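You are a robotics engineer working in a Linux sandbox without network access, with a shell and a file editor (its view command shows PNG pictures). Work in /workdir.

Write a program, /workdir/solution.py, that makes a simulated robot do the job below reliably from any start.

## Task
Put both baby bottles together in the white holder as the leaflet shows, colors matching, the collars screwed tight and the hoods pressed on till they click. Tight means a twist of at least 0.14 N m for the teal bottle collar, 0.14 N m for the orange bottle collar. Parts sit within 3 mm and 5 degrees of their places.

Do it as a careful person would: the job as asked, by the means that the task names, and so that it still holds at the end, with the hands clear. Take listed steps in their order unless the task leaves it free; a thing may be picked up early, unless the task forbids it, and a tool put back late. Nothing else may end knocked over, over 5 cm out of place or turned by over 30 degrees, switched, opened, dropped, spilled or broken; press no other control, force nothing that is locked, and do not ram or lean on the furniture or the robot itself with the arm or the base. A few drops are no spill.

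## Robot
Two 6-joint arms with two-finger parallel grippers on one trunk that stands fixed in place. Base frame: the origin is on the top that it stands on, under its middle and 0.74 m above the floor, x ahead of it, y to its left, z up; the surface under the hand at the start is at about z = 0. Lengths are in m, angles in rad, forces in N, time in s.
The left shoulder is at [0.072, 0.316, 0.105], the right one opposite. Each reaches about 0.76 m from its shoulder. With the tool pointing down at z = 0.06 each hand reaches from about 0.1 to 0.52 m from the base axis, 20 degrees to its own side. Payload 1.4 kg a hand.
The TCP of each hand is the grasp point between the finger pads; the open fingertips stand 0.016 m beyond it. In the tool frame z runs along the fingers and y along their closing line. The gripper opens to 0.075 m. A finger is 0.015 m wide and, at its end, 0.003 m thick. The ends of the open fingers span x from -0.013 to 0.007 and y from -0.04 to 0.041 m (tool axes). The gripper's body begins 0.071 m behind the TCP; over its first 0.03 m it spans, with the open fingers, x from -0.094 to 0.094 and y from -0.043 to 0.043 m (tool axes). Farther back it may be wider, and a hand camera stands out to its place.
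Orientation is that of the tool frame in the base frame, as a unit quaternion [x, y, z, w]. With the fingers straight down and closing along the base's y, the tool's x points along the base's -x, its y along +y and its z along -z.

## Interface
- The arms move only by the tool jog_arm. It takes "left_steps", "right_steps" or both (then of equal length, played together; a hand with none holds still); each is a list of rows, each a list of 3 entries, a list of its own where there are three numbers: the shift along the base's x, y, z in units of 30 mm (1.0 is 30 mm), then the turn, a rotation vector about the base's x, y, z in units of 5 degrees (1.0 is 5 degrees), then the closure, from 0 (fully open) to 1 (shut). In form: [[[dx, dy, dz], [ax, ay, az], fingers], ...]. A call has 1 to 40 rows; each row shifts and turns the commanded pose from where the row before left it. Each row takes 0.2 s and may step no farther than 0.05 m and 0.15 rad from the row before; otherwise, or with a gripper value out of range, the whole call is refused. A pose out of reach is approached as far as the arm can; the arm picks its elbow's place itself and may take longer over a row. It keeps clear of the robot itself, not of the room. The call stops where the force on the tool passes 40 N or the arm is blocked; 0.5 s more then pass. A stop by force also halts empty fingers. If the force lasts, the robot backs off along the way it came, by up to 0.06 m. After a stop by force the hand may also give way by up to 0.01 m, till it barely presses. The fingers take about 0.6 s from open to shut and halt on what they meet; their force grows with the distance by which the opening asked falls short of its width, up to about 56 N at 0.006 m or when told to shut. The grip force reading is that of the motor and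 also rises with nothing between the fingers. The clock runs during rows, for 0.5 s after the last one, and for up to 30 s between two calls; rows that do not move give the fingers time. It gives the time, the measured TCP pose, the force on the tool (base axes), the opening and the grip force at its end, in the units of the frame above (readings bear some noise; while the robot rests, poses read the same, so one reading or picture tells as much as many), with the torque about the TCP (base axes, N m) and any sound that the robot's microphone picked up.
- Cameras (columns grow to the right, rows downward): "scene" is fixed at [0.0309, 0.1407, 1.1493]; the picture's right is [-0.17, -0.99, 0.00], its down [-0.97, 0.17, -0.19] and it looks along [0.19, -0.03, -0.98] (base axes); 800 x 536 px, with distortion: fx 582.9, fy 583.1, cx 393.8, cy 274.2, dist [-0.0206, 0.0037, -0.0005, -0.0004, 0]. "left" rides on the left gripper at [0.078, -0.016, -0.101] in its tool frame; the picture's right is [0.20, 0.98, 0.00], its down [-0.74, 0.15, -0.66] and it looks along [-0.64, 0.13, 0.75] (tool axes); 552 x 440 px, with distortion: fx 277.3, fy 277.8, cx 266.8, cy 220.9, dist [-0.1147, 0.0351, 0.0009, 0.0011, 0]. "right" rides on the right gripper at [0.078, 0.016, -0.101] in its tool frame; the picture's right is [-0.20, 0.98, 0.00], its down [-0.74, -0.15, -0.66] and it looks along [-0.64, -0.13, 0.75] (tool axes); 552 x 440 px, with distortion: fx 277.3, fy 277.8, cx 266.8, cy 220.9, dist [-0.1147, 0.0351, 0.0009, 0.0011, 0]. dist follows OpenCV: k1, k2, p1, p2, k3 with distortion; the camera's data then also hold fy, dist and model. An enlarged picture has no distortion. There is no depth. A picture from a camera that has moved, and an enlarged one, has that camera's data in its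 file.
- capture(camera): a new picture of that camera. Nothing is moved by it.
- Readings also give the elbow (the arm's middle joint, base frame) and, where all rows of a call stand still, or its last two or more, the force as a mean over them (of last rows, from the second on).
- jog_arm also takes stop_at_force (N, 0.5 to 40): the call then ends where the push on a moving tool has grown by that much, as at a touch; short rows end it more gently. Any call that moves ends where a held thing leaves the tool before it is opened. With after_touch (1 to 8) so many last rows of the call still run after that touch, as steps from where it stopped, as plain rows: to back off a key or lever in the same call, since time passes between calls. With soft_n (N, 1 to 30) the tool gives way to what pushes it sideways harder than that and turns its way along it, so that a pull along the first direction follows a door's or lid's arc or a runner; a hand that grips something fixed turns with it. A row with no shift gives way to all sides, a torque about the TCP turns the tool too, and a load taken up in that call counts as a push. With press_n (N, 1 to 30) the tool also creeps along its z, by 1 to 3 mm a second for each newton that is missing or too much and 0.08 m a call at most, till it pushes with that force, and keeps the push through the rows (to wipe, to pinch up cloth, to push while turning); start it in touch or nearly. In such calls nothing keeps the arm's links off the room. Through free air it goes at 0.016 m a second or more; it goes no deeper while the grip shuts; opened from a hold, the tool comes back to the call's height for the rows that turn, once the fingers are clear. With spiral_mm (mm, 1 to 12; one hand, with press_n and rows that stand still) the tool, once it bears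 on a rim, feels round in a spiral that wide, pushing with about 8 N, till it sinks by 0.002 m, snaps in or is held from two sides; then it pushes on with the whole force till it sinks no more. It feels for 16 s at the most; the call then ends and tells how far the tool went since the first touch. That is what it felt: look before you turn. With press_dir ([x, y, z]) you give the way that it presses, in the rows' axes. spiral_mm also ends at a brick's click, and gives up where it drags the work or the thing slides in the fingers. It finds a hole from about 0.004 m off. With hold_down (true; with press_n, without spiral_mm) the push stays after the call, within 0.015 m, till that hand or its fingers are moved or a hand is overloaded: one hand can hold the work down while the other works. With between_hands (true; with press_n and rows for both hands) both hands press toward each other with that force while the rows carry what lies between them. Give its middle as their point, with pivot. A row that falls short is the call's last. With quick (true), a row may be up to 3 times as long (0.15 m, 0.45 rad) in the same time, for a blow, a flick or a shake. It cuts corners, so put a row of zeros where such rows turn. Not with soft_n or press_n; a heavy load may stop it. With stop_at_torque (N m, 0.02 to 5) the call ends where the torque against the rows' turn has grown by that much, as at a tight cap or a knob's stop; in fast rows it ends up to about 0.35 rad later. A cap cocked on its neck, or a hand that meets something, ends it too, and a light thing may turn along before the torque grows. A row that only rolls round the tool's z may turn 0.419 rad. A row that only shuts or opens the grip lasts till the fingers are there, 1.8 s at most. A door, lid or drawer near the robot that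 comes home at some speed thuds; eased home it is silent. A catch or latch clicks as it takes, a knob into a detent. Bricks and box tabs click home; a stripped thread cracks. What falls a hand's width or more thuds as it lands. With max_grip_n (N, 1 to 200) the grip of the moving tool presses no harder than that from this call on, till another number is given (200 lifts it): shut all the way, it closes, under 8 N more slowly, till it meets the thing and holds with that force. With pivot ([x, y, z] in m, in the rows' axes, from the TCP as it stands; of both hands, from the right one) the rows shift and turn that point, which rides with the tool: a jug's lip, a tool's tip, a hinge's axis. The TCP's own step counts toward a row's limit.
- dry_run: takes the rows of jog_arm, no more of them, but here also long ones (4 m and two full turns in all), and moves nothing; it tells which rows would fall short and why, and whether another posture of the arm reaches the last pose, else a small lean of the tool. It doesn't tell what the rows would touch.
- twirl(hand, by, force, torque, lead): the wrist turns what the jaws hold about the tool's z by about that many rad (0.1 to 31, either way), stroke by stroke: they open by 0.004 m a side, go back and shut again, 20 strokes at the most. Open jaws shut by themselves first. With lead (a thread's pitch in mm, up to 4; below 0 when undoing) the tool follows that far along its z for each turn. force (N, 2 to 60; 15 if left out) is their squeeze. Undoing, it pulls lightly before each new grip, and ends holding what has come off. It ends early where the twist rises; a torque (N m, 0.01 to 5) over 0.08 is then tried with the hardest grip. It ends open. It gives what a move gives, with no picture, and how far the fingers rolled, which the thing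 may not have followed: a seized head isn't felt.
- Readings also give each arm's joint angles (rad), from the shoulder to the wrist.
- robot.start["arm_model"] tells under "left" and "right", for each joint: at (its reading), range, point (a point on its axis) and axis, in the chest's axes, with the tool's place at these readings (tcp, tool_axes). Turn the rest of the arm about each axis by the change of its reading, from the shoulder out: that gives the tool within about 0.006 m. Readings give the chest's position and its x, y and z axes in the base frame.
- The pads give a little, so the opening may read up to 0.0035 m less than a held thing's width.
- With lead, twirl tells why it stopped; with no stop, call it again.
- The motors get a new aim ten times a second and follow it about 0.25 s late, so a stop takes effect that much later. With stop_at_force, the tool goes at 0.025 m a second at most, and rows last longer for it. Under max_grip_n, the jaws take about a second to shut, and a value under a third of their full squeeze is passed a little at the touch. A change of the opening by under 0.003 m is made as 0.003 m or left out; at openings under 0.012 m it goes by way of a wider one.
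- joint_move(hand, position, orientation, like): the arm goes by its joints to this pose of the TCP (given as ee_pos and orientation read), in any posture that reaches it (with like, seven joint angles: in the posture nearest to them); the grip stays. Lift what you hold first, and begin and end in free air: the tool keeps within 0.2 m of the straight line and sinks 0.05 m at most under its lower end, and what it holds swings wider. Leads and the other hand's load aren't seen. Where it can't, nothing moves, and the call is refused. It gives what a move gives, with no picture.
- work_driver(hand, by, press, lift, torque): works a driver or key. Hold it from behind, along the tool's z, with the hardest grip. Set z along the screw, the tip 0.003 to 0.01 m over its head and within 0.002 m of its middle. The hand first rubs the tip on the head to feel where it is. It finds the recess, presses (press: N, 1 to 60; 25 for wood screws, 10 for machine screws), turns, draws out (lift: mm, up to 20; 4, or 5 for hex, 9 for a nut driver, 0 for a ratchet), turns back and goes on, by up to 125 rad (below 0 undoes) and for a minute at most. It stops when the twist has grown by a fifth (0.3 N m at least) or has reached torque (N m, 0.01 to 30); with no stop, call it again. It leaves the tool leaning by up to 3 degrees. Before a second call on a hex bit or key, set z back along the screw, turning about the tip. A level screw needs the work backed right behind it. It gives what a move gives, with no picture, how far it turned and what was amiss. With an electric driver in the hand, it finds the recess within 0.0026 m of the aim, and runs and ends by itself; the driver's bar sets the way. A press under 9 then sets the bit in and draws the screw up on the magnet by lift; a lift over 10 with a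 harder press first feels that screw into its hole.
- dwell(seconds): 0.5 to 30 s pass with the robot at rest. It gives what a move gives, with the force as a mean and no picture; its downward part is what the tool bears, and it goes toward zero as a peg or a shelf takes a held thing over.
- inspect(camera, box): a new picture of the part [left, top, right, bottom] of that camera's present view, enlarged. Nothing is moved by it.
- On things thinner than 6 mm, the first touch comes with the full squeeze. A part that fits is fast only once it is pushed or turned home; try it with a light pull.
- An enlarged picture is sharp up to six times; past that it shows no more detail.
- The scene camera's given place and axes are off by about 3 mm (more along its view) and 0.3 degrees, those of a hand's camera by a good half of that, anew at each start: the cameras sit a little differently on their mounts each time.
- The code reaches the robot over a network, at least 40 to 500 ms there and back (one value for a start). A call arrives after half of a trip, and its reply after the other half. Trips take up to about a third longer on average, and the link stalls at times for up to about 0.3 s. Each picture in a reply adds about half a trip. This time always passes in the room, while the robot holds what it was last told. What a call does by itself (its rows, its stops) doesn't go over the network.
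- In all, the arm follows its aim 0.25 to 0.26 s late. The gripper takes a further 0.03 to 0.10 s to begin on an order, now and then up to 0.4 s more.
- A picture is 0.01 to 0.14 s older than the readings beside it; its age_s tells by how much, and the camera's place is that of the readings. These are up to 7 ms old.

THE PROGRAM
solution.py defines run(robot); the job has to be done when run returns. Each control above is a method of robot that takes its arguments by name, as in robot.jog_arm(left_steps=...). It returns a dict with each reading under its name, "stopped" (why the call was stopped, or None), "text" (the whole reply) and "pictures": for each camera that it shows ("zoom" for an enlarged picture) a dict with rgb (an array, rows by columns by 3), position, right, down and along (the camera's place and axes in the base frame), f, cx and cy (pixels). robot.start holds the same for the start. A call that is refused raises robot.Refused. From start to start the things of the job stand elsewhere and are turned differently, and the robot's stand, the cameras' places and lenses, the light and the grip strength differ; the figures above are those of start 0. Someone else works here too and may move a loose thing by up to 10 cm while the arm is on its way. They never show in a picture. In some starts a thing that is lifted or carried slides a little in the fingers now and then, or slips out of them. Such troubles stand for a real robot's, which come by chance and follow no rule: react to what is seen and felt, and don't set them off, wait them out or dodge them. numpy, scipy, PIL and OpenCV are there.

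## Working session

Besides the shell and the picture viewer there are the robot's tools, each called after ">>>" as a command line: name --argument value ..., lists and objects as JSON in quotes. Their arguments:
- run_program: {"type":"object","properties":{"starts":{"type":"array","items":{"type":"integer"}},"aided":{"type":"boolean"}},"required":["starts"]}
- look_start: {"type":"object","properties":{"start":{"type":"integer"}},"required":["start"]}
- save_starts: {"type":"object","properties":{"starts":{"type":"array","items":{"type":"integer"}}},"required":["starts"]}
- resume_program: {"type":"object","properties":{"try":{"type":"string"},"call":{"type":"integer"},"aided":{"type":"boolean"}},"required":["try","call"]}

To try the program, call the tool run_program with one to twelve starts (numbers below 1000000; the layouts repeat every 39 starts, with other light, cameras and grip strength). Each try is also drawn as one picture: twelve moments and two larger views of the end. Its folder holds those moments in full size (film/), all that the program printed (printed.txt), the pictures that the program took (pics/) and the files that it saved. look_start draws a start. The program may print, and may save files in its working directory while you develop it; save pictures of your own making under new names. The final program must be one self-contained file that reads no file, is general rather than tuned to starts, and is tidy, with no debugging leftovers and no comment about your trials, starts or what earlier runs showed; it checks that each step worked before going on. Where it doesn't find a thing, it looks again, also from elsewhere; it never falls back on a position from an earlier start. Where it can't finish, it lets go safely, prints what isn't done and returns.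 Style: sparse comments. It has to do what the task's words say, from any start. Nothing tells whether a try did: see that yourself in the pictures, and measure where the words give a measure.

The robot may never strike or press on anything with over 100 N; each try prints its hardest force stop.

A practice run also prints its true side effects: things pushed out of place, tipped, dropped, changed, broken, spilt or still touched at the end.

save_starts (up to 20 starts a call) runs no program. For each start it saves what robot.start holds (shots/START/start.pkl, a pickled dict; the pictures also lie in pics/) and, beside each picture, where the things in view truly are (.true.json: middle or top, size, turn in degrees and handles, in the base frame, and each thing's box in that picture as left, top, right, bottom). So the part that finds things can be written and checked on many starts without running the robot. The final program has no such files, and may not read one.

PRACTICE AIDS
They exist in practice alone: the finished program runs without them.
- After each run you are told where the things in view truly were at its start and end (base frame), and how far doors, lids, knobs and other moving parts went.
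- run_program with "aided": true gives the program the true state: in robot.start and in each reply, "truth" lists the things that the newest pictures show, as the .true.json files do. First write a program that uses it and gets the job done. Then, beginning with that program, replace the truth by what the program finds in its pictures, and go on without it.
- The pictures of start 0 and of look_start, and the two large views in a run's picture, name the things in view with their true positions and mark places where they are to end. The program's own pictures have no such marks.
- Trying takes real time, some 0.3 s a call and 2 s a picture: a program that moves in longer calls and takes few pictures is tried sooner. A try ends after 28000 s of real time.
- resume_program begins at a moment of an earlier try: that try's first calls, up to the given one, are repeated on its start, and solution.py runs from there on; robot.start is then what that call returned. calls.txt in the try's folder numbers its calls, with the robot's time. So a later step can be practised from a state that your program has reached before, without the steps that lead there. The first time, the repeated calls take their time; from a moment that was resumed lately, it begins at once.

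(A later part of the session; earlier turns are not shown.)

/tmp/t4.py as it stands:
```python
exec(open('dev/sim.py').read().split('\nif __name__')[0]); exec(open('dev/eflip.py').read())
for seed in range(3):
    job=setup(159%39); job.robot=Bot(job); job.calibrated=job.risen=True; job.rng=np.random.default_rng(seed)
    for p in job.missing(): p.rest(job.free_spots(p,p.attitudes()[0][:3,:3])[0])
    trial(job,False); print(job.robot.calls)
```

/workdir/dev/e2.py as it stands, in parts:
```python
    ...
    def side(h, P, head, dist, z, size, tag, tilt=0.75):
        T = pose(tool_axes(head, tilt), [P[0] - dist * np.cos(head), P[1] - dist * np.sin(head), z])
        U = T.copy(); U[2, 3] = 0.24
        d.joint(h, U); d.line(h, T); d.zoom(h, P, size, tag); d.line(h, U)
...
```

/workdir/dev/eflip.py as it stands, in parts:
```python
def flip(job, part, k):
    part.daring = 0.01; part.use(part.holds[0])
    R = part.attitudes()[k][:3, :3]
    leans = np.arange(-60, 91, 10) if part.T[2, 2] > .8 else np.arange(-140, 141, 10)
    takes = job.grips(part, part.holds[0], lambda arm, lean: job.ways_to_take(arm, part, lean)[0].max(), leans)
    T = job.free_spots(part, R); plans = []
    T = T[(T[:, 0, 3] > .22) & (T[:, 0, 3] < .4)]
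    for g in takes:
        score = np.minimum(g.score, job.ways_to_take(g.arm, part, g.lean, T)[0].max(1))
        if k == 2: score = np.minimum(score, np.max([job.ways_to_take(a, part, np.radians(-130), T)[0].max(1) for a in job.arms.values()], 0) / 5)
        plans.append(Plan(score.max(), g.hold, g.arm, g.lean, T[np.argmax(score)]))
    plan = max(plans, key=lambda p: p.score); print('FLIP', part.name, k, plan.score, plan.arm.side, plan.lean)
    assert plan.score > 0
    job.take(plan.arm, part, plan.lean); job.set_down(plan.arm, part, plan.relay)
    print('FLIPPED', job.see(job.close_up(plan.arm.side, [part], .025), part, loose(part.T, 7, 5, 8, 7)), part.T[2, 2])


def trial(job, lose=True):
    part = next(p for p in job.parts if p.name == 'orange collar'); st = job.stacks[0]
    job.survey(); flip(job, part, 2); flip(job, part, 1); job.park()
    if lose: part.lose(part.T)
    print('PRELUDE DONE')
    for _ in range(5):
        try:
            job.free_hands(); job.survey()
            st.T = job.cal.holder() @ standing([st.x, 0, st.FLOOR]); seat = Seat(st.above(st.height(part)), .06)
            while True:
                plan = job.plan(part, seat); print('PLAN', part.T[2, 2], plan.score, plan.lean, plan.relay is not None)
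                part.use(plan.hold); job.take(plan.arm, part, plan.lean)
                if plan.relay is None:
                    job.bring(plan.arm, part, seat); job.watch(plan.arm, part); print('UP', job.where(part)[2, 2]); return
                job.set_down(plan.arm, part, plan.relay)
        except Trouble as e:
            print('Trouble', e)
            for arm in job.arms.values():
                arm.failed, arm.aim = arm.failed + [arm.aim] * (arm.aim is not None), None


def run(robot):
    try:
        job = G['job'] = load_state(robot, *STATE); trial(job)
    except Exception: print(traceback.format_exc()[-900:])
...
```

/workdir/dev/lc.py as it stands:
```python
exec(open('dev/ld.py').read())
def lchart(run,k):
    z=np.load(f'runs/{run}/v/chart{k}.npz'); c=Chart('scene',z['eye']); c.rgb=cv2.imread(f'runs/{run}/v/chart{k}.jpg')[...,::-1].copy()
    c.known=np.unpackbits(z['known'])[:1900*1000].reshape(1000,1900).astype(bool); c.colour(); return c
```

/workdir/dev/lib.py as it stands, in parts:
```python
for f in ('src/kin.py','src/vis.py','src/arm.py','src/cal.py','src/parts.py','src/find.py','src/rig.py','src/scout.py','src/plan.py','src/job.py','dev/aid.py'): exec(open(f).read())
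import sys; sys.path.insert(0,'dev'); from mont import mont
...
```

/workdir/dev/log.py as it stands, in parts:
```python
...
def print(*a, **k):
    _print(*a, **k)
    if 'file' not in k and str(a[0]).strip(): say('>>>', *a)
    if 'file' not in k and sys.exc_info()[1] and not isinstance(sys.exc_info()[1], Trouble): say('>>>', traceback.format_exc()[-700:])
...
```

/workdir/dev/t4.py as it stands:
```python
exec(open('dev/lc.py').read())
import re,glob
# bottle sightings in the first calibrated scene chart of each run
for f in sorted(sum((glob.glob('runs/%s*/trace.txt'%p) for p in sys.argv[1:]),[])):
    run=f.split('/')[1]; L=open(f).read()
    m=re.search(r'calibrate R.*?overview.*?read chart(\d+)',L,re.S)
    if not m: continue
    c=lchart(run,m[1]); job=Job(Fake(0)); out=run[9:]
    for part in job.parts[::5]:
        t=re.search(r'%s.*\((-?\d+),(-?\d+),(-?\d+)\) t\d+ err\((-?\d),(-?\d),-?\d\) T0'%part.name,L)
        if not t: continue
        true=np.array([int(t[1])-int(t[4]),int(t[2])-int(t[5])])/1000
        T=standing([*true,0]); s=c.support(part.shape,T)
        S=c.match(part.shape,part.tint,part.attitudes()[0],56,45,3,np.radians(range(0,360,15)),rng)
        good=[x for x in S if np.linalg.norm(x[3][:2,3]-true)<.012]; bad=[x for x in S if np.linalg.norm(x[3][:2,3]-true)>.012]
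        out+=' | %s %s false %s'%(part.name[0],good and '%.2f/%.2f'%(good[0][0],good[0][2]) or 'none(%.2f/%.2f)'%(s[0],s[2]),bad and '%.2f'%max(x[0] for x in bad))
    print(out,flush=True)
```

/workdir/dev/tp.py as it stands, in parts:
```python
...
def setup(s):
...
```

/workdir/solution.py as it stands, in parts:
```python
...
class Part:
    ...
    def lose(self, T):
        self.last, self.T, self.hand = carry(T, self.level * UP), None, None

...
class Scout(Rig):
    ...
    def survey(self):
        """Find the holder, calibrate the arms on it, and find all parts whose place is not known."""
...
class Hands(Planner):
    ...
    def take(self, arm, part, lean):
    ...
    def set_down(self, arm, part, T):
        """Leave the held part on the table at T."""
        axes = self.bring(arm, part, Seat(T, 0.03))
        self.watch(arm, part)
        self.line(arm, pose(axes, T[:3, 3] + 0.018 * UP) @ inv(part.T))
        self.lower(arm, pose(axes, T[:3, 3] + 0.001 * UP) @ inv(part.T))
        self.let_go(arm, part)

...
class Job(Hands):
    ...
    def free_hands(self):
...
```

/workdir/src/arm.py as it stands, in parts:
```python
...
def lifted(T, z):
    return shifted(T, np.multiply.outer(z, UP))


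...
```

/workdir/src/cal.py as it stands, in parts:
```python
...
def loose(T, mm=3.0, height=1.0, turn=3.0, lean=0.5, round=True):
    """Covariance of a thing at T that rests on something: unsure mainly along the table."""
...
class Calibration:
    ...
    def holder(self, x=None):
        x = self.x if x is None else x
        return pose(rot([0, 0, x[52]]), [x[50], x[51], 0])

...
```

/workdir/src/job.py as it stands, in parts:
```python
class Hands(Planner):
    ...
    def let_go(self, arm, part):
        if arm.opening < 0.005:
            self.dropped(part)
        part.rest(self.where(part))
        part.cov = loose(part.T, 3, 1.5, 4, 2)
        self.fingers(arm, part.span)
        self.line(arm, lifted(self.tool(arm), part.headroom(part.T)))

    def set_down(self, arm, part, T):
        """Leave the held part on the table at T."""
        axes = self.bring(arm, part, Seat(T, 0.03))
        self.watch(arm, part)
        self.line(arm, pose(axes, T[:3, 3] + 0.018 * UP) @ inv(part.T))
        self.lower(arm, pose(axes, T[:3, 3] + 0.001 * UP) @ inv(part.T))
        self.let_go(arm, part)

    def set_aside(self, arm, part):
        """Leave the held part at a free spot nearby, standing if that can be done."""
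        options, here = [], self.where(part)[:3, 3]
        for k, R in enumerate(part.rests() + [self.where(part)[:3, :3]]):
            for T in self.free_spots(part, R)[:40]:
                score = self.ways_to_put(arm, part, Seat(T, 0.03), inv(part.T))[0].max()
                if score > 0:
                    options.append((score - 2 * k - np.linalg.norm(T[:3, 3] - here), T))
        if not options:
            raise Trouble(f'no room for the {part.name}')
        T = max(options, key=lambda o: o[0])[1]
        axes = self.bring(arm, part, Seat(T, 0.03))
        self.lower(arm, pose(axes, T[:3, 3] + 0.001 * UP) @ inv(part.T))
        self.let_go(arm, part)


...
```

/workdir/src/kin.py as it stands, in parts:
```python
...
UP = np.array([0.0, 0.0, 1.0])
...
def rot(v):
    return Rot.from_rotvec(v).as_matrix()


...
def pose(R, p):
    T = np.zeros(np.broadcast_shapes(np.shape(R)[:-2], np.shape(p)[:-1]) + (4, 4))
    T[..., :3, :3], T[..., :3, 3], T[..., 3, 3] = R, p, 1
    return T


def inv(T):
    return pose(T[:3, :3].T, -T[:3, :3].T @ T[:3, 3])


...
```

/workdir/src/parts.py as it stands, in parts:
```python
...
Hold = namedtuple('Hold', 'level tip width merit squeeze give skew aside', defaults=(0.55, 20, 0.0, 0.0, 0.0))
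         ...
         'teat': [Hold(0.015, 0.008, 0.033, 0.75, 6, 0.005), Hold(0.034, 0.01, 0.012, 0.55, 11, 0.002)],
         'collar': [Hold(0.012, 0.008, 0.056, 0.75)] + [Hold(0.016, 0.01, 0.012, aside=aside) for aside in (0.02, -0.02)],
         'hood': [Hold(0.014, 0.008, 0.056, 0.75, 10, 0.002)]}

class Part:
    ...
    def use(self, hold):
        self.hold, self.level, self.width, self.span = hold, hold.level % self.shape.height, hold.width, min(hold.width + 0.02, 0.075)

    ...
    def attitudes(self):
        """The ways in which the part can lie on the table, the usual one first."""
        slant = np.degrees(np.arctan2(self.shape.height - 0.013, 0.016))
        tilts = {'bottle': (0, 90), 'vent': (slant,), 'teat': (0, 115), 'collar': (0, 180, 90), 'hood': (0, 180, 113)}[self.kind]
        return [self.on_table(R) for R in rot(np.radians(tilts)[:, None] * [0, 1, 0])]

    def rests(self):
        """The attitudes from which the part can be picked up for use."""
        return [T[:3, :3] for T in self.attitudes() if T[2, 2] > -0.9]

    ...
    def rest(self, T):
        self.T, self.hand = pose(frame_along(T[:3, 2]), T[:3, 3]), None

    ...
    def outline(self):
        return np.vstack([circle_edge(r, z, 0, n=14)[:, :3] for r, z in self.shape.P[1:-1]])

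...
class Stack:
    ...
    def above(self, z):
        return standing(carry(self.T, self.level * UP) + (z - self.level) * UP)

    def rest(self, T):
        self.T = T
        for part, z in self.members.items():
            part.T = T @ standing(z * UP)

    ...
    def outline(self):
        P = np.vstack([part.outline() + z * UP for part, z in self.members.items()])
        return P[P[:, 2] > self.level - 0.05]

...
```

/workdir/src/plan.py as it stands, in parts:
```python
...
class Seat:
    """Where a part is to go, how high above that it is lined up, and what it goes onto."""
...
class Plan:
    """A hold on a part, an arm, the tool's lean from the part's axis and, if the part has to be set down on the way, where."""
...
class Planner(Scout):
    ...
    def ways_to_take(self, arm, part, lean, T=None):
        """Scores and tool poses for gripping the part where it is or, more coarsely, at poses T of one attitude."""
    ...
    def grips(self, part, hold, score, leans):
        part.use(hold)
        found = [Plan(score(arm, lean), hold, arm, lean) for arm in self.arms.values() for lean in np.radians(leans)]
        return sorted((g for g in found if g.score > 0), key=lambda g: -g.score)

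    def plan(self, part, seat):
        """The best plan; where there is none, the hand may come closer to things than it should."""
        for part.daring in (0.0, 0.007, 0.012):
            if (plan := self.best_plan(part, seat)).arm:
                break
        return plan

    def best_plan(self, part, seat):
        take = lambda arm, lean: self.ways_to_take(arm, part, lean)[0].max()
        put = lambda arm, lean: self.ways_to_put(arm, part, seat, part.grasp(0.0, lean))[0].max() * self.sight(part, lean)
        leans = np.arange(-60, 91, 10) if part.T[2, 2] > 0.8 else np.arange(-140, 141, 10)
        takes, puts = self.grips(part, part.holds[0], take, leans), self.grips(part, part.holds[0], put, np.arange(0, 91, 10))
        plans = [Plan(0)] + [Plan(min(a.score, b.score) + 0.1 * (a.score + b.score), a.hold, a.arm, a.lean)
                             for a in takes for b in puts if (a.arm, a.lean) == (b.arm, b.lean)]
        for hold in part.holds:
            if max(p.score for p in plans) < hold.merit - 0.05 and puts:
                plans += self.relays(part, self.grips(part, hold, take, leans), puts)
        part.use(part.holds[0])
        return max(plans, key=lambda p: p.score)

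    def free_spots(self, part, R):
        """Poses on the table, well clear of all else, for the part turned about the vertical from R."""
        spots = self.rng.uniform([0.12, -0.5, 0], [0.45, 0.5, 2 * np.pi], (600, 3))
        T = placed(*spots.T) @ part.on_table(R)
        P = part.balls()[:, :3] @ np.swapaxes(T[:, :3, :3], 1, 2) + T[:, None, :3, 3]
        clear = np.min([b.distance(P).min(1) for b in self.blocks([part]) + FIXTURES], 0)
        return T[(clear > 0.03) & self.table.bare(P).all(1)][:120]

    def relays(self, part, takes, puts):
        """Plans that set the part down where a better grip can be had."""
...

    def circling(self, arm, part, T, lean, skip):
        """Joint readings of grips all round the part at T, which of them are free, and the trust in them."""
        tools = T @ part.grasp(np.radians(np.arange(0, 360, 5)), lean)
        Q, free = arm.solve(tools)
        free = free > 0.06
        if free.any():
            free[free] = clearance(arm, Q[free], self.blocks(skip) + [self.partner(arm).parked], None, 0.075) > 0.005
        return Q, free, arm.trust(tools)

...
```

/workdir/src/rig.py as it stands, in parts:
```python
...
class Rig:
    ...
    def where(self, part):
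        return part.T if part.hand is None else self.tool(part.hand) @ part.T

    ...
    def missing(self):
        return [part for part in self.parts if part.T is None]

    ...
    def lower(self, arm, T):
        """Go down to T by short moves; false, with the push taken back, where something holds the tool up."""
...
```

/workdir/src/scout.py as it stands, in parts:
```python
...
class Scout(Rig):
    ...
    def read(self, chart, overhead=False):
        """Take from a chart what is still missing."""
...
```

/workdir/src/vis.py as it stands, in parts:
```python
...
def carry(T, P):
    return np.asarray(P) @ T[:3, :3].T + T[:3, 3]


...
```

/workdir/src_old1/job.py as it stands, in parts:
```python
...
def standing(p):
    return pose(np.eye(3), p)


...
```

```bash
cd /workdir && python - <<'EOF'
s=open('dev/eflip.py').read()
s=s.replace("T = T[(T[:, 0, 3] > .22) & (T[:, 0, 3] < .4)]","T = lifted(T[(T[:, 0, 3] > .22) & (T[:, 0, 3] < .4)], .007 * (k == 1))")
open('dev/eflip.py','w').write(s)
EOF
OMP_NUM_THREADS=1 python /tmp/t4.py
```

```text
FLIP orange collar 2 0.011168916111522712 right 0.8726646259971648
FLIPPED True -0.00014690289549870402
FLIP orange collar 1 0.4248531672622649 left 2.443460952792061
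FLIPPED True -0.9999998555225318
PRELUDE DONE
PLAN -0.9999998555225318 0.09885596554633529 -2.2689280275926285 True
PLAN 0.00014994162706005588 1.227922330386256 1.2217304763960306 False
UP 0.9999999983283591
75
FLIP orange collar 2 0.1489160843964164 right -0.6981317007977318
FLIPPED True 0.0004789995561143207
FLIP orange collar 1 0.4911475453734202 left 2.443460952792061
FLIPPED True -0.9999998928120686
PRELUDE DONE
PLAN -0.9999998928120686 0.10913742679644066 -2.2689280275926285 True
PLAN 0.00017743755758978878 0.45569719746176335 -1.3962634015954636 True
PLAN 0.0004632746433275331 1.1646812341028498 1.2217304763960306 False
UP 0.9999999983222727
98
FLIP orange collar 2 0.1768578810109998 right -0.6981317007977318
FLIPPED True 0.0006370945888854245
FLIP orange collar 1 0.3721643941603822 left -2.2689280275926285
FLIPPED True -0.9999998083025047
PRELUDE DONE
PLAN -0.9999998083025047 0.1054771346061786 -2.2689280275926285 True
PLAN -0.00013754986529069637 0.7753158881430899 1.3962634015954636 False
UP 0.9999999937745999
79
```

```bash
cd /workdir && ./res 049_start159 103 && cat dev/eflip.py >> solution.py && python -m py_compile solution.py && tail -8 solution.py | cut -c1-120
```

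```text
                arm.failed, arm.aim = arm.failed + [arm.aim] * (arm.aim is not None), None


def run(robot):
    try:
        job = G['job'] = load_state(robot, *STATE); trial(job)
    except Exception: print(traceback.format_exc()[-900:])
    finally: flush_view(); say('end'); _print(' ' * 3000)
```

>>> resume_program --try "049_start159" --call 103 --aided true

```text
start 159: the program ran to its end; ended at 346 s after 52 calls; force stops 0; side effects: none; picture: runs/050_start159/film.png
truly, at the start (base frame, m): bottle holder middle [0.22, -0.226, 0.016], turned -76.0 degrees; tall baby bottle middle [0.308, -0.009, 0.07], turned 55.0 degrees; long vent tube middle [0.536, 0.099, 0.013], turned 78.0 degrees; wide teat middle [0.436, 0.22, 0.019], turned -113.0 degrees; short baby bottle middle [0.208, 0.116, 0.045], turned 113.0 degrees; short vent tube middle [0.039, -0.116, 0.013], turned 15.0 degrees; wide teat middle [0.443, -0.214, 0.019], turned -96.0 degrees; teal bottle collar middle [0.33, -0.561, 0.01], turned -84.0 degrees; teal bottle hood middle [0.409, -0.394, 0.024], turned -11.0 degrees; orange bottle collar middle [0.165, -0.456, 0.01], turned -5.0 degrees; orange bottle hood middle [0.278, -0.438, 0.024], turned -173.0 degrees; leaflet middle [0.598, -0.2, 0.133], turned -90.0 degrees; drying stand middle [0.41, 0.035, 0.023], turned -90.0 degrees
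truly, at the end (base frame, m): bottle holder middle [0.22, -0.226, 0.016], turned -76.0 degrees; tall baby bottle middle [0.308, -0.009, 0.07], turned 55.0 degrees; long vent tube middle [0.536, 0.099, 0.013], turned 78.0 degrees; wide teat middle [0.436, 0.22, 0.019], turned -113.0 degrees; short baby bottle middle [0.208, 0.116, 0.045], turned 113.0 degrees; wide teat middle [0.443, -0.214, 0.019], turned -96.0 degrees; teal bottle collar middle [0.33, -0.561, 0.01], turned -84.0 degrees; teal bottle hood middle [0.409, -0.394, 0.024], turned -11.0 degrees; orange bottle collar middle [0.379, 0.194, 0.01], turned -14.0 degrees; orange bottle hood middle [0.24, -0.503, 0.024], turned -170.0 degrees; drying stand middle [0.41, 0.035, 0.023], turned -90.0 degrees; blue button rim middle [0.245, -0.74, 0.012], turned -90.0 degrees; pink button rim middle [0.315, -0.74, 0.012], turned -90.0 degrees
```

```bash
cd /workdir && ./mk; cut -c1-170 runs/050_start159/trace.txt
```

```text
 103  244 survey
 106  250  holder v1 s True  q1.00/1.00 s0 (212,-224) err(-8,2)
 107  250  overview
 114  258   leaflets scene ['1.78(590,-196)', '1.08(600,-1092)'] 
 122  275   leaflets scene ['1.76(590,-196)', '1.08(600,-1092)'] (598,-200)
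 122  275   read chart1 1s h1.00 s0.93 others 9 missing: [] guess: []
 122  275    + orange hood (234,-500,24) t0 err(-6,3,0) T0
 124  286 >>> FLIP orange collar 2 0.21085211627055633 right -0.6981317007977318
 124  286 take R orange collar -0.70
 129  295  see orange collar v13 r True  q0.95/1.00 (169,-446,11) t0 err(-9,4,1) T0
 135  303  lower True (0.1,-0.0,0.8) [-2.  0. -1.]
 136  306  shut 53.6
 139  309  see orange collar v15 r True  q0.96/0.88 (167,-444,47) t0 err(-9,5,0) T0 in(0.8,0.1,8.3) 40
 139  309 set_down R orange collar (345,241,27)
 142  320  see orange collar v16 r True  q0.90/0.88 q0.90/0.88 (346,230,58) t90 err(-11,0,-9) T91 in(0.8,0.2,8.2) 39
 146  325  lower True (-0.3,-0.2,0.9) [0. 0. 1.]
 150  330 see orange collar v17 r False  q0.20/1.00 q0.24/1.00 (346,231,29) t90 err(-33,37,19) T180
 150  330 >>> FLIPPED False 0.0028838503861003113
 150  330 >>> FLIP orange collar 1 0.49904588155711294 left 2.443460952792061
 150  330 take L orange collar 2.44
 155  345  see orange collar v18 l False  q0.27/1.00 q0.24/1.00 (346,231,29) t90 err(-33,37,19) T180
 155  345 >>>              ~~~~~^^^^^
  File "solution.py", line 2397, in trial
    job.survey(); flip(job, part, 2); flip(job, part, 1); job.park()
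                                      ~~~~^^^^^^^^^^^^^^
  File "solution.py", line 2391, in flip
    job.take(plan.arm, part, plan.lean); job.set_down(plan.arm, part, plan.relay)
    ~~~~~~~~^^^^^^^^^^^^^^^^^^^^^^^^^^^
  File "solution.py", line 2276, in <lambda>
    old = getattr(cls, name); setattr(cls, name, lambda self, *a, **k: f(old, self, *a, **k))
                                                                       ~^^^^^^^^^^^^^^^^^^^^
  File "solution.py", line 2349, in _
    r = old(self, *a, **k)
  File "solution.py", line 1904, in take
    self.spot(arm, part)
    ~~~~~~~~~^^^^^^^^^^^
  File "solution.py", line 1889, in spot
    raise Trouble(f'the {part.name} is not where it was')
<run_path>.Trouble: the orange collar is not where it was

 155  345 end
```

```bash
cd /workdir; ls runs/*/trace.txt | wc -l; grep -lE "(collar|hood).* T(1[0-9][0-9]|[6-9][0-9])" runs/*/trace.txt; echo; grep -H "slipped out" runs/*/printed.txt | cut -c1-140
```

```text
125
runs/026_start78/trace.txt
runs/027_start90/trace.txt
runs/037_start111/trace.txt
runs/050_start159/trace.txt

runs/022_start43/printed.txt:Trouble: the orange collar slipped out
runs/027_start78/printed.txt:Trouble: the teat slipped out
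runs/027_start84/printed.txt:Trouble: the tall vent slipped out
runs/027_start90/printed.txt:Trouble: the teat slipped out
runs/027_start90/printed.txt:Trouble: the teat slipped out
runs/027_start90/printed.txt:Trouble: the orange hood slipped out
runs/030_start79/printed.txt:Trouble: the teat slipped out
runs/033_start104/printed.txt:Trouble: the teat slipped out
runs/033_start104/printed.txt:Trouble: the teat slipped out
runs/033_start109/printed.txt:Trouble: the teal hood slipped out
runs/033_start111/printed.txt:Trouble: the teat slipped out
runs/033_start111/printed.txt:Trouble: the teat slipped out
runs/033_start112/printed.txt:Trouble: the teat slipped out
runs/033_start112/printed.txt:Trouble: the teat slipped out
runs/038_start125/printed.txt:Trouble: the short bottle slipped out
runs/038_start129/printed.txt:Trouble: the tall bottle slipped out
runs/039_start131/printed.txt:Trouble: the teal hood slipped out
runs/039_start137/printed.txt:Trouble: the orange collar slipped out
runs/045_start155/printed.txt:Trouble: the short vent slipped out
runs/047_start168/printed.txt:Trouble: the teat slipped out
```

```bash
cd /workdir && for r in 026_start78 027_start90 037_start111; do echo == $r; grep -E "(collar|hood).* T(1[0-9][0-9]|[6-9][0-9])" runs/$r/trace.txt | head -3 | cut -c1-160; done; for r in 039_start137 039_start131 033_start109 038_start125 038_start129 022_start43; do echo == $r; grep -B7 -A12 "slipped out" runs/$r/trace.txt | grep -E "see|take|place|slipped|\+|!!" | cut -c1-150; done
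```

```text
== 026_start78
 700  955    + teal collar (329,298,10) t0 err(-1,4,-0) T180
 706  968  see teal collar v159 l True  q0.34/1.00 q0.45/1.00 (329,293,13) t10 err(-1,-1,3) T180
 716  980  see teal collar v161 l False  q0.32/0.93 q0.35/0.92 (329,293,54) t10 err(-0,-1,3) T180 in(-0.4,0.0,7.5) -30
== 027_start90
 765 1233  see orange hood v188 l False  q0.31/1.00 q0.38/1.00 (466,217,24) t0 err(3,1,0) T112
 819 1336    + orange hood (465,210,23) t113 err(2,-6,-1) T112
 871 1401  see orange hood v218 l True  q0.72/1.00 q0.75/1.00 (466,214,21) t113 err(3,-2,-3) T112
== 037_start111
 345  520  see orange collar v91 r False  q0.19/0.84 q0.42/0.71 (290,-159,101) t0 err(15,90,84) T160
 348  524  see orange collar v92 r False  q0.26/0.66 q0.28/0.90 (290,-159,102) t0 err(15,90,85) T160
 351  530  see orange collar v93 r False  q0.18/0.85 q0.34/0.79 (290,-159,101) t0 err(15,90,84) T160
== 039_start137
 326  479 take R orange collar 0.70
 330  486  see orange collar v87 r True  q0.93/1.00 (120,-483,9) t0 err(-6,1,-1) T0
 342  498  see orange collar v89 r True  q0.84/0.91 q0.83/0.91 (120,-481,46) t0 err(-7,2,-2) T0 in(0.8,0.3,8.5) -40
 342  498 place R orange collar orange-stack
 343  500  !! stopped in row 6 (right hand): the held thing left the tool; the commanded pose is now the measured one None
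 343  500 >>> Trouble: the orange collar slipped out
 362  523    + orange collar (166,-478,10) t0 err(-5,-1,0) T0
 364  531 take R orange collar 0.52
 368  536  see orange collar v100 r True  q0.91/1.00 (164,-477,9) t0 err(-7,0,-1) T0
 378  546  see orange collar v102 r True  q0.94/0.91 (165,-476,45) t0 err(-7,1,-2) T0 in(0.5,0.2,8.8) -30
== 039_start131
 534 1061 take R teal hood -0.17
 539 1074  see teal hood v113 r True  q0.94/1.00 (119,-196,24) t0 err(-1,-0,-0) T0
 548 1088  !! stopped in row 7 (right hand): the held thing left the tool; the commanded pose is now the measured one None
 548 1088 >>> Trouble: the teal hood slipped out
 567 1119    + teal hood (130,-196,24) t0 err(-1,2,-0) T0
 569 1130 take L teal hood -0.52
 573 1142  see teal hood v124 l True  q1.00/1.00 (131,-197,23) t0 err(-0,1,-1) T0
 587 1161  see teal hood v126 l True  q0.91/0.88 (130,-199,86) t1 err(-2,1,-1) T0 in(0.6,0.4,10.2) 31
== 033_start109
 541 1102 take R teal hood -0.17
 546 1112  see teal hood v118 r True  q1.00/1.00 (167,-251,25) t0 err(-10,3,1) T0
 555 1126  !! stopped in row 7 (right hand): the held thing left the tool; the commanded pose is now the measured one None
 555 1126 >>> Trouble: the teal hood slipped out
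 573 1149    + teal hood (155,-239,24) t0 err(-5,4,-0) T0
 575 1160 take R teal hood -0.17
 580 1169  see teal hood v129 r True  q1.00/1.00 (150,-242,25) t0 err(-10,1,1) T0
 592 1187  see teal hood v131 r True  q0.86/0.82 q0.89/0.82 (151,-242,88) t2 err(-9,2,1) T0 in(0.1,-0.7,7.3) 9
== 038_start125
  88  221 take R short bottle 0.52
  92  228  see short bottle v29 r True  q0.73/0.91 q0.74/0.92 (325,87,41) t0 err(4,2,-4) T0
 100  240  !! stopped in row 6 (right hand): the held thing left the tool; the commanded pose is now the measured one None
 100  240 >>> Trouble: the short bottle slipped out
 120  274    + short bottle (325,87,45) t0 err(4,3,-0) T0
 122  281 take R short bottle 0.52
 127  289  see short bottle v41 r True  q0.83/0.93 q0.82/0.95 (325,87,40) t0 err(4,3,-5) T0
 138  303  see short bottle v43 r True  q0.78/0.92 q0.78/0.92 (324,86,102) t1 err(5,3,-6) T0 in(0.5,0.2,3.1) -30
== 038_start129
 392  858 take L tall bottle 0.35
 396  864  see tall bottle v155 l True  q0.72/0.93 q0.71/0.96 (285,526,68) t0 err(9,-1,-2) T0
 406  874  see tall bottle v157 l True  q0.73/0.92 q0.72/0.91 (285,527,130) t0 err(9,-2,-3) T0 in(-0.1,0.5,2.4) -20
 406  874 place L tall bottle teal-stack
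 407  878  !! stopped in row 9 (left hand): the held thing left the tool; the commanded pose is now the measured one None
 407  878 >>> Trouble: the tall bottle slipped out
 427  908    + tall bottle (285,377,27) t90 err(8,-3,-0) T90
 429  918 take L tall bottle -0.70
 434  926  see tall bottle v168 l True  q0.78/0.62 q0.77/0.62 (286,377,27) t90 err(9,-3,0) T90
 445  938  see tall bottle v170 l None  q0.00/0.00 q0.00/0.00 (285,377,84) t90 err(9,-2,-0) T90 in(-0.6,0.0,1.2) 40
== 022_start43
 299  530 take R orange collar 0.52
 304  544  see orange collar v81 r True  q0.61/1.00 q0.59/1.00 (110,-474,8) t1 err(-7,-8,-2) T0
 316  559  see orange collar v83 r True  q0.49/0.91 q0.45/0.91 (108,-474,39) t3 err(-8,-8,-4) T0 in(0.2,-0.4,11.4) -32
 316  559 place R orange collar orange-stack
 317  564  !! stopped in row 13 (right hand): the held thing left the tool; the commanded pose is now the measured one None
 317  564 >>> Trouble: the orange collar slipped out
 349  619    + orange collar (196,-436,10) t0 err(-4,-4,0) T0
```

```bash
cd /workdir && cp src_old9/parts.py src/parts.py && cat dev/sub.py && python - <<'EOF'
def sub(f,a,b):
    s=open(f).read(); assert s.count(a)==1,(f,a); open(f,'w').write(s.replace(a,b))
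sub('src/plan.py',"""        part.use(part.holds[0])
        return max(plans, key=lambda p: p.score)
""","""        part.use(part.holds[0])
        if part.kind == 'collar' and part.T[2, 2] < 0.8:
            plans += self.tippings(part, takes)
        return max(plans, key=lambda p: p.score)
""")
sub('src/plan.py',"""    def circling(self""","""    def tippings(self, collar, takes):
        \"\"\"A collar does not stay on its edge: plans that let it go just above the table, turned so far that it falls upright.\"\"\"
        spots, plans = self.free_spots(collar, rot([0, 1.05, 0])), []
        for height in (0.03, 0.04, 0.05, 0.06) if len(spots) else ():
            T = lifted(spots, height)
            for g in takes[:10]:
                score = np.minimum(g.score, self.ways_to_take(g.arm, collar, g.lean, T)[0].max(1)) * (0.4 - 5 * height)
                plans.append(Plan(score.max(), g.hold, g.arm, g.lean, T[np.argmax(score)]))
        return plans

    def circling(self""")
sub('src/job.py',"""        self.lower(arm, pose(axes, T[:3, 3] + 0.001 * UP) @ inv(part.T))
        self.let_go(arm, part)

    def set_aside""","""        self.lower(arm, pose(axes, T[:3, 3] + 0.001 * UP) @ inv(part.T))
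        self.let_go(arm, part)
        if part.kind == 'collar' and T[2, 2] < 0.8:
            part.rest(standing(T[:3, 3] * [1, 1, 0]))
            part.cov = loose(part.T, 10, 2, 0, 2)

    def set_aside""")
sub('src/job.py',"part.rests() + [self.where(part)[:3, :3]]","part.rests() + [self.where(part)[:3, :3], rot([0, np.pi, 0])]")
EOF
grep -n -A8 "^def loose" src/*.py; cat > /tmp/t5.py <<'EOF'
exec(open('dev/sim.py').read().split('\nif __name__')[0])
for n in range(0,39,4):
    job=setup(n)
    part=next(p for p in job.parts if p.name=='orange collar'); st=job.stacks[0]
    for p in job.missing(): p.rest(job.free_spots(p,p.attitudes()[0][:3,:3])[0])
    st.T=job.cal.holder()@standing([st.x,0,st.FLOOR]); out=[]
    for k in (1,1,1,1,2,2):
        part.rest(job.free_spots(part,part.attitudes()[k][:3,:3])[0]); t=time.time()
        pl=job.plan(part,Seat(st.above(st.height(part)),.06))
        out.append('%d:%s'%(k,'NONE%s'%part.T[:2,3].round(2) if not pl.arm else '%s%d d%.0f s%.2f %s'%(pl.arm.side[0],round(np.degrees(pl.lean)),1000*part.daring,pl.score,'' if pl.relay is None else 'h%.0f'%(1000*carry(pl.relay,part.outline())[:,2].min()))))
    print(n,' | '.join(out))
EOF
OMP_NUM_THREADS=1 python /tmp/t5.py; tail -3 runs/050_start159/calls.txt
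```

```text
def sub(f, *pairs):
    f='/workdir/'+f; s=open(f).read()
    for a,b in pairs:
        assert s.count(a)==1,(f,a,s.count(a))
        s=s.replace(a,b)
    open(f,'w').write(s)
def cut(f, start, end, new):
    f='/workdir/'+f; s=open(f).read(); assert s.count(start)==1,(start,s.count(start)); a=s.index(start); b=s.index(end,a+1) if end else len(s)
    open(f,'w').write(s[:a]+new+s[b:])
src/cal.py:8:def loose(T, mm=3.0, height=1.0, turn=3.0, lean=0.5, round=True):
src/cal.py-9-    """Covariance of a thing at T that rests on something: unsure mainly along the table."""
src/cal.py-10-    A = np.kron(np.eye(2), T[:3, :3].T)
src/cal.py-11-    cov = A @ spread(mm, mm, height, lean, lean, turn) @ A.T
src/cal.py-12-    if round:
src/cal.py-13-        cov[5], cov[:, 5] = 0, 0
src/cal.py-14-    return cov
src/cal.py-15-
src/cal.py-16-
0 1:l-130 d12 s0.05 h40 | 1:NONE[ 0.16 -0.33] | 1:l-130 d12 s0.05 h40 | 1:l-130 d12 s0.05 h40 | 2:r50 d0 s1.04  | 2:r-50 d0 s0.28 h30
4 1:r-130 d12 s0.05 h40 | 1:l-130 d12 s0.05 h40 | 1:r-130 d12 s0.05 h40 | 1:l-130 d12 s0.05 h40 | 2:r70 d0 s1.23  | 2:r50 d0 s0.50 
8 1:r-130 d12 s0.05 h40 | 1:l-130 d12 s0.05 h40 | 1:r-130 d12 s0.02 h60 | 1:l-130 d12 s0.05 h40 | 2:r70 d0 s1.24  | 2:r-70 d0 s0.27 h30
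12 1:r-130 d12 s0.05 h40 | 1:l-130 d12 s0.05 h40 | 1:l-130 d12 s0.05 h40 | 1:r-130 d12 s0.05 h40 | 2:r60 d0 s0.94  | 2:r-80 d0 s0.27 h30
16 1:l-130 d12 s0.05 h40 | 1:r-130 d12 s0.05 h40 | 1:l-130 d12 s0.04 h40 | 1:l-130 d12 s0.04 h40 | 2:r-50 d0 s0.27 h30 | 2:l80 d0 s0.60 
20 1:l-130 d12 s0.05 h40 | 1:l-130 d12 s0.05 h40 | 1:l-130 d12 s0.05 h40 | 1:l-130 d12 s0.04 h40 | 2:r80 d0 s0.78  | 2:l50 d0 s0.73 
24 1:r-130 d12 s0.05 h40 | 1:NONE[ 0.16 -0.33] | 1:l-130 d12 s0.05 h40 | 1:l-130 d12 s0.05 h40 | 2:r70 d0 s0.96  | 2:r-50 d0 s0.27 h30
28 1:r-130 d12 s0.05 h40 | 1:l-130 d12 s0.05 h40 | 1:r-130 d12 s0.05 h40 | 1:l-130 d12 s0.05 h40 | 2:r50 d0 s1.05  | 2:r-50 d0 s0.28 h30
32 1:r-130 d12 s0.05 h40 | 1:NONE[ 0.16 -0.33] | 1:l-130 d12 s0.05 h40 | 1:r-130 d12 s0.05 h40 | 2:r-50 d0 s0.27 h30 | 2:l80 d0 s0.60 
36 1:l-130 d12 s0.05 h40 | 1:NONE[ 0.16 -0.33] | 1:r-130 d12 s0.05 h40 | 1:l-130 d12 s0.05 h40 | 2:r80 d0 s1.19  | 2:r80 d0 s1.18 
153 343.5 s jog_arm
154 345.0 s dwell
155 345.3 s inspect
```

```bash
cd /workdir && python - <<'EOF'
exec(open('dev/sub.py').read())
sub('src/plan.py',("""        if part.kind == 'collar' and part.T[2, 2] < 0.8:
            plans += self.tippings(part, takes)
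""",""),
("""                plans += self.relays(part, self.grips(part, hold, take, leans), puts)
""","""                takes = self.grips(part, hold, take, leans)
                plans += self.relays(part, takes, puts)
                if part.kind == 'collar' and part.T[2, 2] < 0.8:
                    plans += self.tippings(part, takes)
"""),
("""            for g in takes[:10]:
                score = np.minimum(g.score, self.ways_to_take(g.arm, collar""","""            for g in takes[:10]:
                collar.use(g.hold)
                score = np.minimum(g.score, self.ways_to_take(g.arm, collar"""))
sub('src/parts.py',("for aside in (0.02, -0.02)],","for aside in (0.02, -0.02)]\n         + [Hold(0.003, 0.009, 0.056, 0.45)],"))
EOF
OMP_NUM_THREADS=1 python /tmp/t5.py
```

```text
0 1:l-130 d0 s0.07 h50 | 1:l-130 d12 s0.04 h40 | 1:r-130 d0 s0.07 h50 | 1:r-130 d0 s0.07 h50 | 2:r50 d0 s1.04  | 2:r-80 d0 s0.19 h30
4 1:r-130 d0 s0.07 h50 | 1:r140 d7 s0.02 h60 | 1:r-130 d0 s0.07 h50 | 1:l-130 d0 s0.07 h50 | 2:r-50 d0 s0.27 h30 | 2:r-80 d0 s0.20 h30
8 1:r-130 d0 s0.07 h50 | 1:r140 d7 s0.02 h60 | 1:r-130 d0 s0.07 h50 | 1:l-130 d0 s0.07 h50 | 2:r-50 d0 s0.27 h30 | 2:r-80 d0 s0.20 h30
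12 1:r-130 d0 s0.07 h50 | 1:l-130 d0 s0.03 h50 | 1:l-130 d0 s0.07 h50 | 1:r-130 d0 s0.07 h50 | 2:r70 d0 s0.79  | 2:l80 d0 s0.57 
16 1:l-130 d0 s0.06 h50 | 1:r-130 d0 s0.05 h50 | 1:r-130 d0 s0.03 h60 | 1:l-130 d0 s0.07 h50 | 2:r70 d0 s0.48  | 2:l70 d0 s1.22 
20 1:l-130 d0 s0.07 h50 | 1:r-130 d0 s0.07 h50 | 1:l-130 d0 s0.07 h50 | 1:l-130 d0 s0.07 h50 | 2:r80 d0 s0.43  | 2:l60 d0 s1.28 
24 1:l-130 d0 s0.07 h50 | 1:l-130 d7 s0.02 h60 | 1:l-130 d7 s0.03 h50 | 1:l-130 d0 s0.07 h50 | 2:r70 d0 s0.96  | 2:r-80 d0 s0.20 h30
28 1:l-130 d0 s0.07 h50 | 1:l-130 d7 s0.04 h50 | 1:r-130 d0 s0.07 h50 | 1:r-130 d0 s0.07 h50 | 2:r60 d0 s1.27  | 2:l50 d0 s1.31 
32 1:l-130 d0 s0.07 h50 | 1:r-130 d0 s0.07 h50 | 1:r-130 d0 s0.07 h50 | 1:r-130 d0 s0.07 h50 | 2:r80 d0 s0.97  | 2:r120 d0 s0.16 h30
36 1:l-130 d0 s0.07 h50 | 1:r-130 d0 s0.03 h50 | 1:l-130 d7 s0.05 h50 | 1:r-130 d0 s0.07 h50 | 2:r60 d0 s1.18  | 2:l50 d0 s1.31 
```

```bash
cd /workdir && python - <<'EOF'
s=open('dev/eflip.py').read()
a=s.index('def trial'); b=s.index('def run')
s=s[:a]+'''def trial(job, lose=True):
    part = next(p for p in job.parts if p.name == 'orange collar'); st = job.stacks[0]; rounds = 0
    if lose: part.lose(standing([.346, .231, 0]))
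    for _ in range(8):
        try:
            job.free_hands(); job.survey()
            st.T = job.cal.holder() @ standing([st.x, 0, st.FLOOR]); seat = Seat(st.above(st.height(part)), .06)
            while part.T[2, 2] < .8:
                plan = job.plan(part, seat); print('PLAN', part.T[2, 2], plan.score, plan.lean, plan.relay is not None)
                part.use(plan.hold); job.take(plan.arm, part, plan.lean); job.set_down(plan.arm, part, plan.relay)
                for a in job.arms.values(): a.aim = None
            rounds += 1
            if rounds == 3:
                plan = job.plan(part, seat); part.use(plan.hold); job.take(plan.arm, part, plan.lean); return
            flip(job, part, 2)
            if lose: part.lose(part.T)
            else: part.rest(standing(part.T[:3, 3] * [1, 1, 0]) @ part.attitudes()[1])
        except Trouble as e:
            print('Trouble', e)
            for arm in job.arms.values():
                arm.failed, arm.aim = arm.failed + [arm.aim] * (arm.aim is not None), None


'''+s[b:]
s=s.replace("        if k == 2: score = np.minimum(score, np.max([job.ways_to_take(a, part, np.radians(-130), T)[0].max(1) for a in job.arms.values()], 0) / 5)\n","")
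s=s.replace(".007 * (k == 1)",".008").replace("job.set_down(plan.arm, part, plan.relay)\n    print('FLIPPED'","job.set_down(plan.arm, part, plan.relay)\n    return\n    print('FLIPPED'")
open('dev/eflip.py','w').write(s)
EOF
OMP_NUM_THREADS=1 python /tmp/t4.py && ./res 049_start159 103 && cat dev/eflip.py >> solution.py && python -m py_compile solution.py
```

```text
FLIP orange collar 2 0.8813155164580133 right 0.6981317007977318
PLAN -1.0 0.06929017559083281 -2.2689280275926285 True
FLIP orange collar 2 0.8864697452895349 left 0.6981317007977318
PLAN -1.0 0.0682116724797488 -2.2689280275926285 True
97
FLIP orange collar 2 0.27365069816888715 right 0.8726646259971648
PLAN -1.0 0.0683372529709755 -2.2689280275926285 True
FLIP orange collar 2 0.8797818197480481 left 0.6981317007977318
PLAN -1.0 0.06960349170898371 -2.2689280275926285 True
97
FLIP orange collar 2 0.2763763431537389 right 0.6981317007977318
Trouble no way to set the orange collar down
FLIP orange collar 2 0.4098053476477732 right 0.6981317007977318
PLAN -1.0 0.048867772476272726 -2.2689280275926285 True
77
```

>>> resume_program --try "050_start159" --call 155 --aided true

```text
start 159: the program ran to its end; ended at 1004 s after 334 calls; force stops 0; side effects: wb collar orange is still touched; picture: runs/051_start159/film.png
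truly, at the start (base frame, m): bottle holder middle [0.22, -0.226, 0.016], turned -76.0 degrees; tall baby bottle middle [0.308, -0.009, 0.07], turned 55.0 degrees; long vent tube middle [0.536, 0.099, 0.013], turned 78.0 degrees; wide teat middle [0.436, 0.22, 0.019], turned -113.0 degrees; short baby bottle middle [0.208, 0.116, 0.045], turned 113.0 degrees; short vent tube middle [0.039, -0.116, 0.013], turned 15.0 degrees; wide teat middle [0.443, -0.214, 0.019], turned -96.0 degrees; teal bottle collar middle [0.33, -0.561, 0.01], turned -84.0 degrees; teal bottle hood middle [0.409, -0.394, 0.024], turned -11.0 degrees; orange bottle collar middle [0.165, -0.456, 0.01], turned -5.0 degrees; orange bottle hood middle [0.278, -0.438, 0.024], turned -173.0 degrees; leaflet middle [0.598, -0.2, 0.133], turned -90.0 degrees; drying stand middle [0.41, 0.035, 0.023], turned -90.0 degrees
truly, at the end (base frame, m): bottle holder middle [0.22, -0.226, 0.016], turned -76.0 degrees; tall baby bottle middle [0.308, -0.009, 0.07], turned 55.0 degrees; long vent tube middle [0.536, 0.099, 0.013], turned 78.0 degrees; wide teat middle [0.436, 0.22, 0.019], turned -113.0 degrees; short baby bottle middle [0.208, 0.116, 0.045], turned 113.0 degrees; wide teat middle [0.443, -0.214, 0.019], turned -96.0 degrees; teal bottle collar middle [0.33, -0.561, 0.01], turned -84.0 degrees; orange bottle collar middle [0.298, 0.329, 0.083], turned 34.0 degrees; orange bottle hood middle [0.24, -0.503, 0.024], turned -170.0 degrees; drying stand middle [0.41, 0.035, 0.023], turned -90.0 degrees; blue button rim middle [0.245, -0.74, 0.012], turned -90.0 degrees; pink button rim middle [0.315, -0.74, 0.012], turned -90.0 degrees
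```

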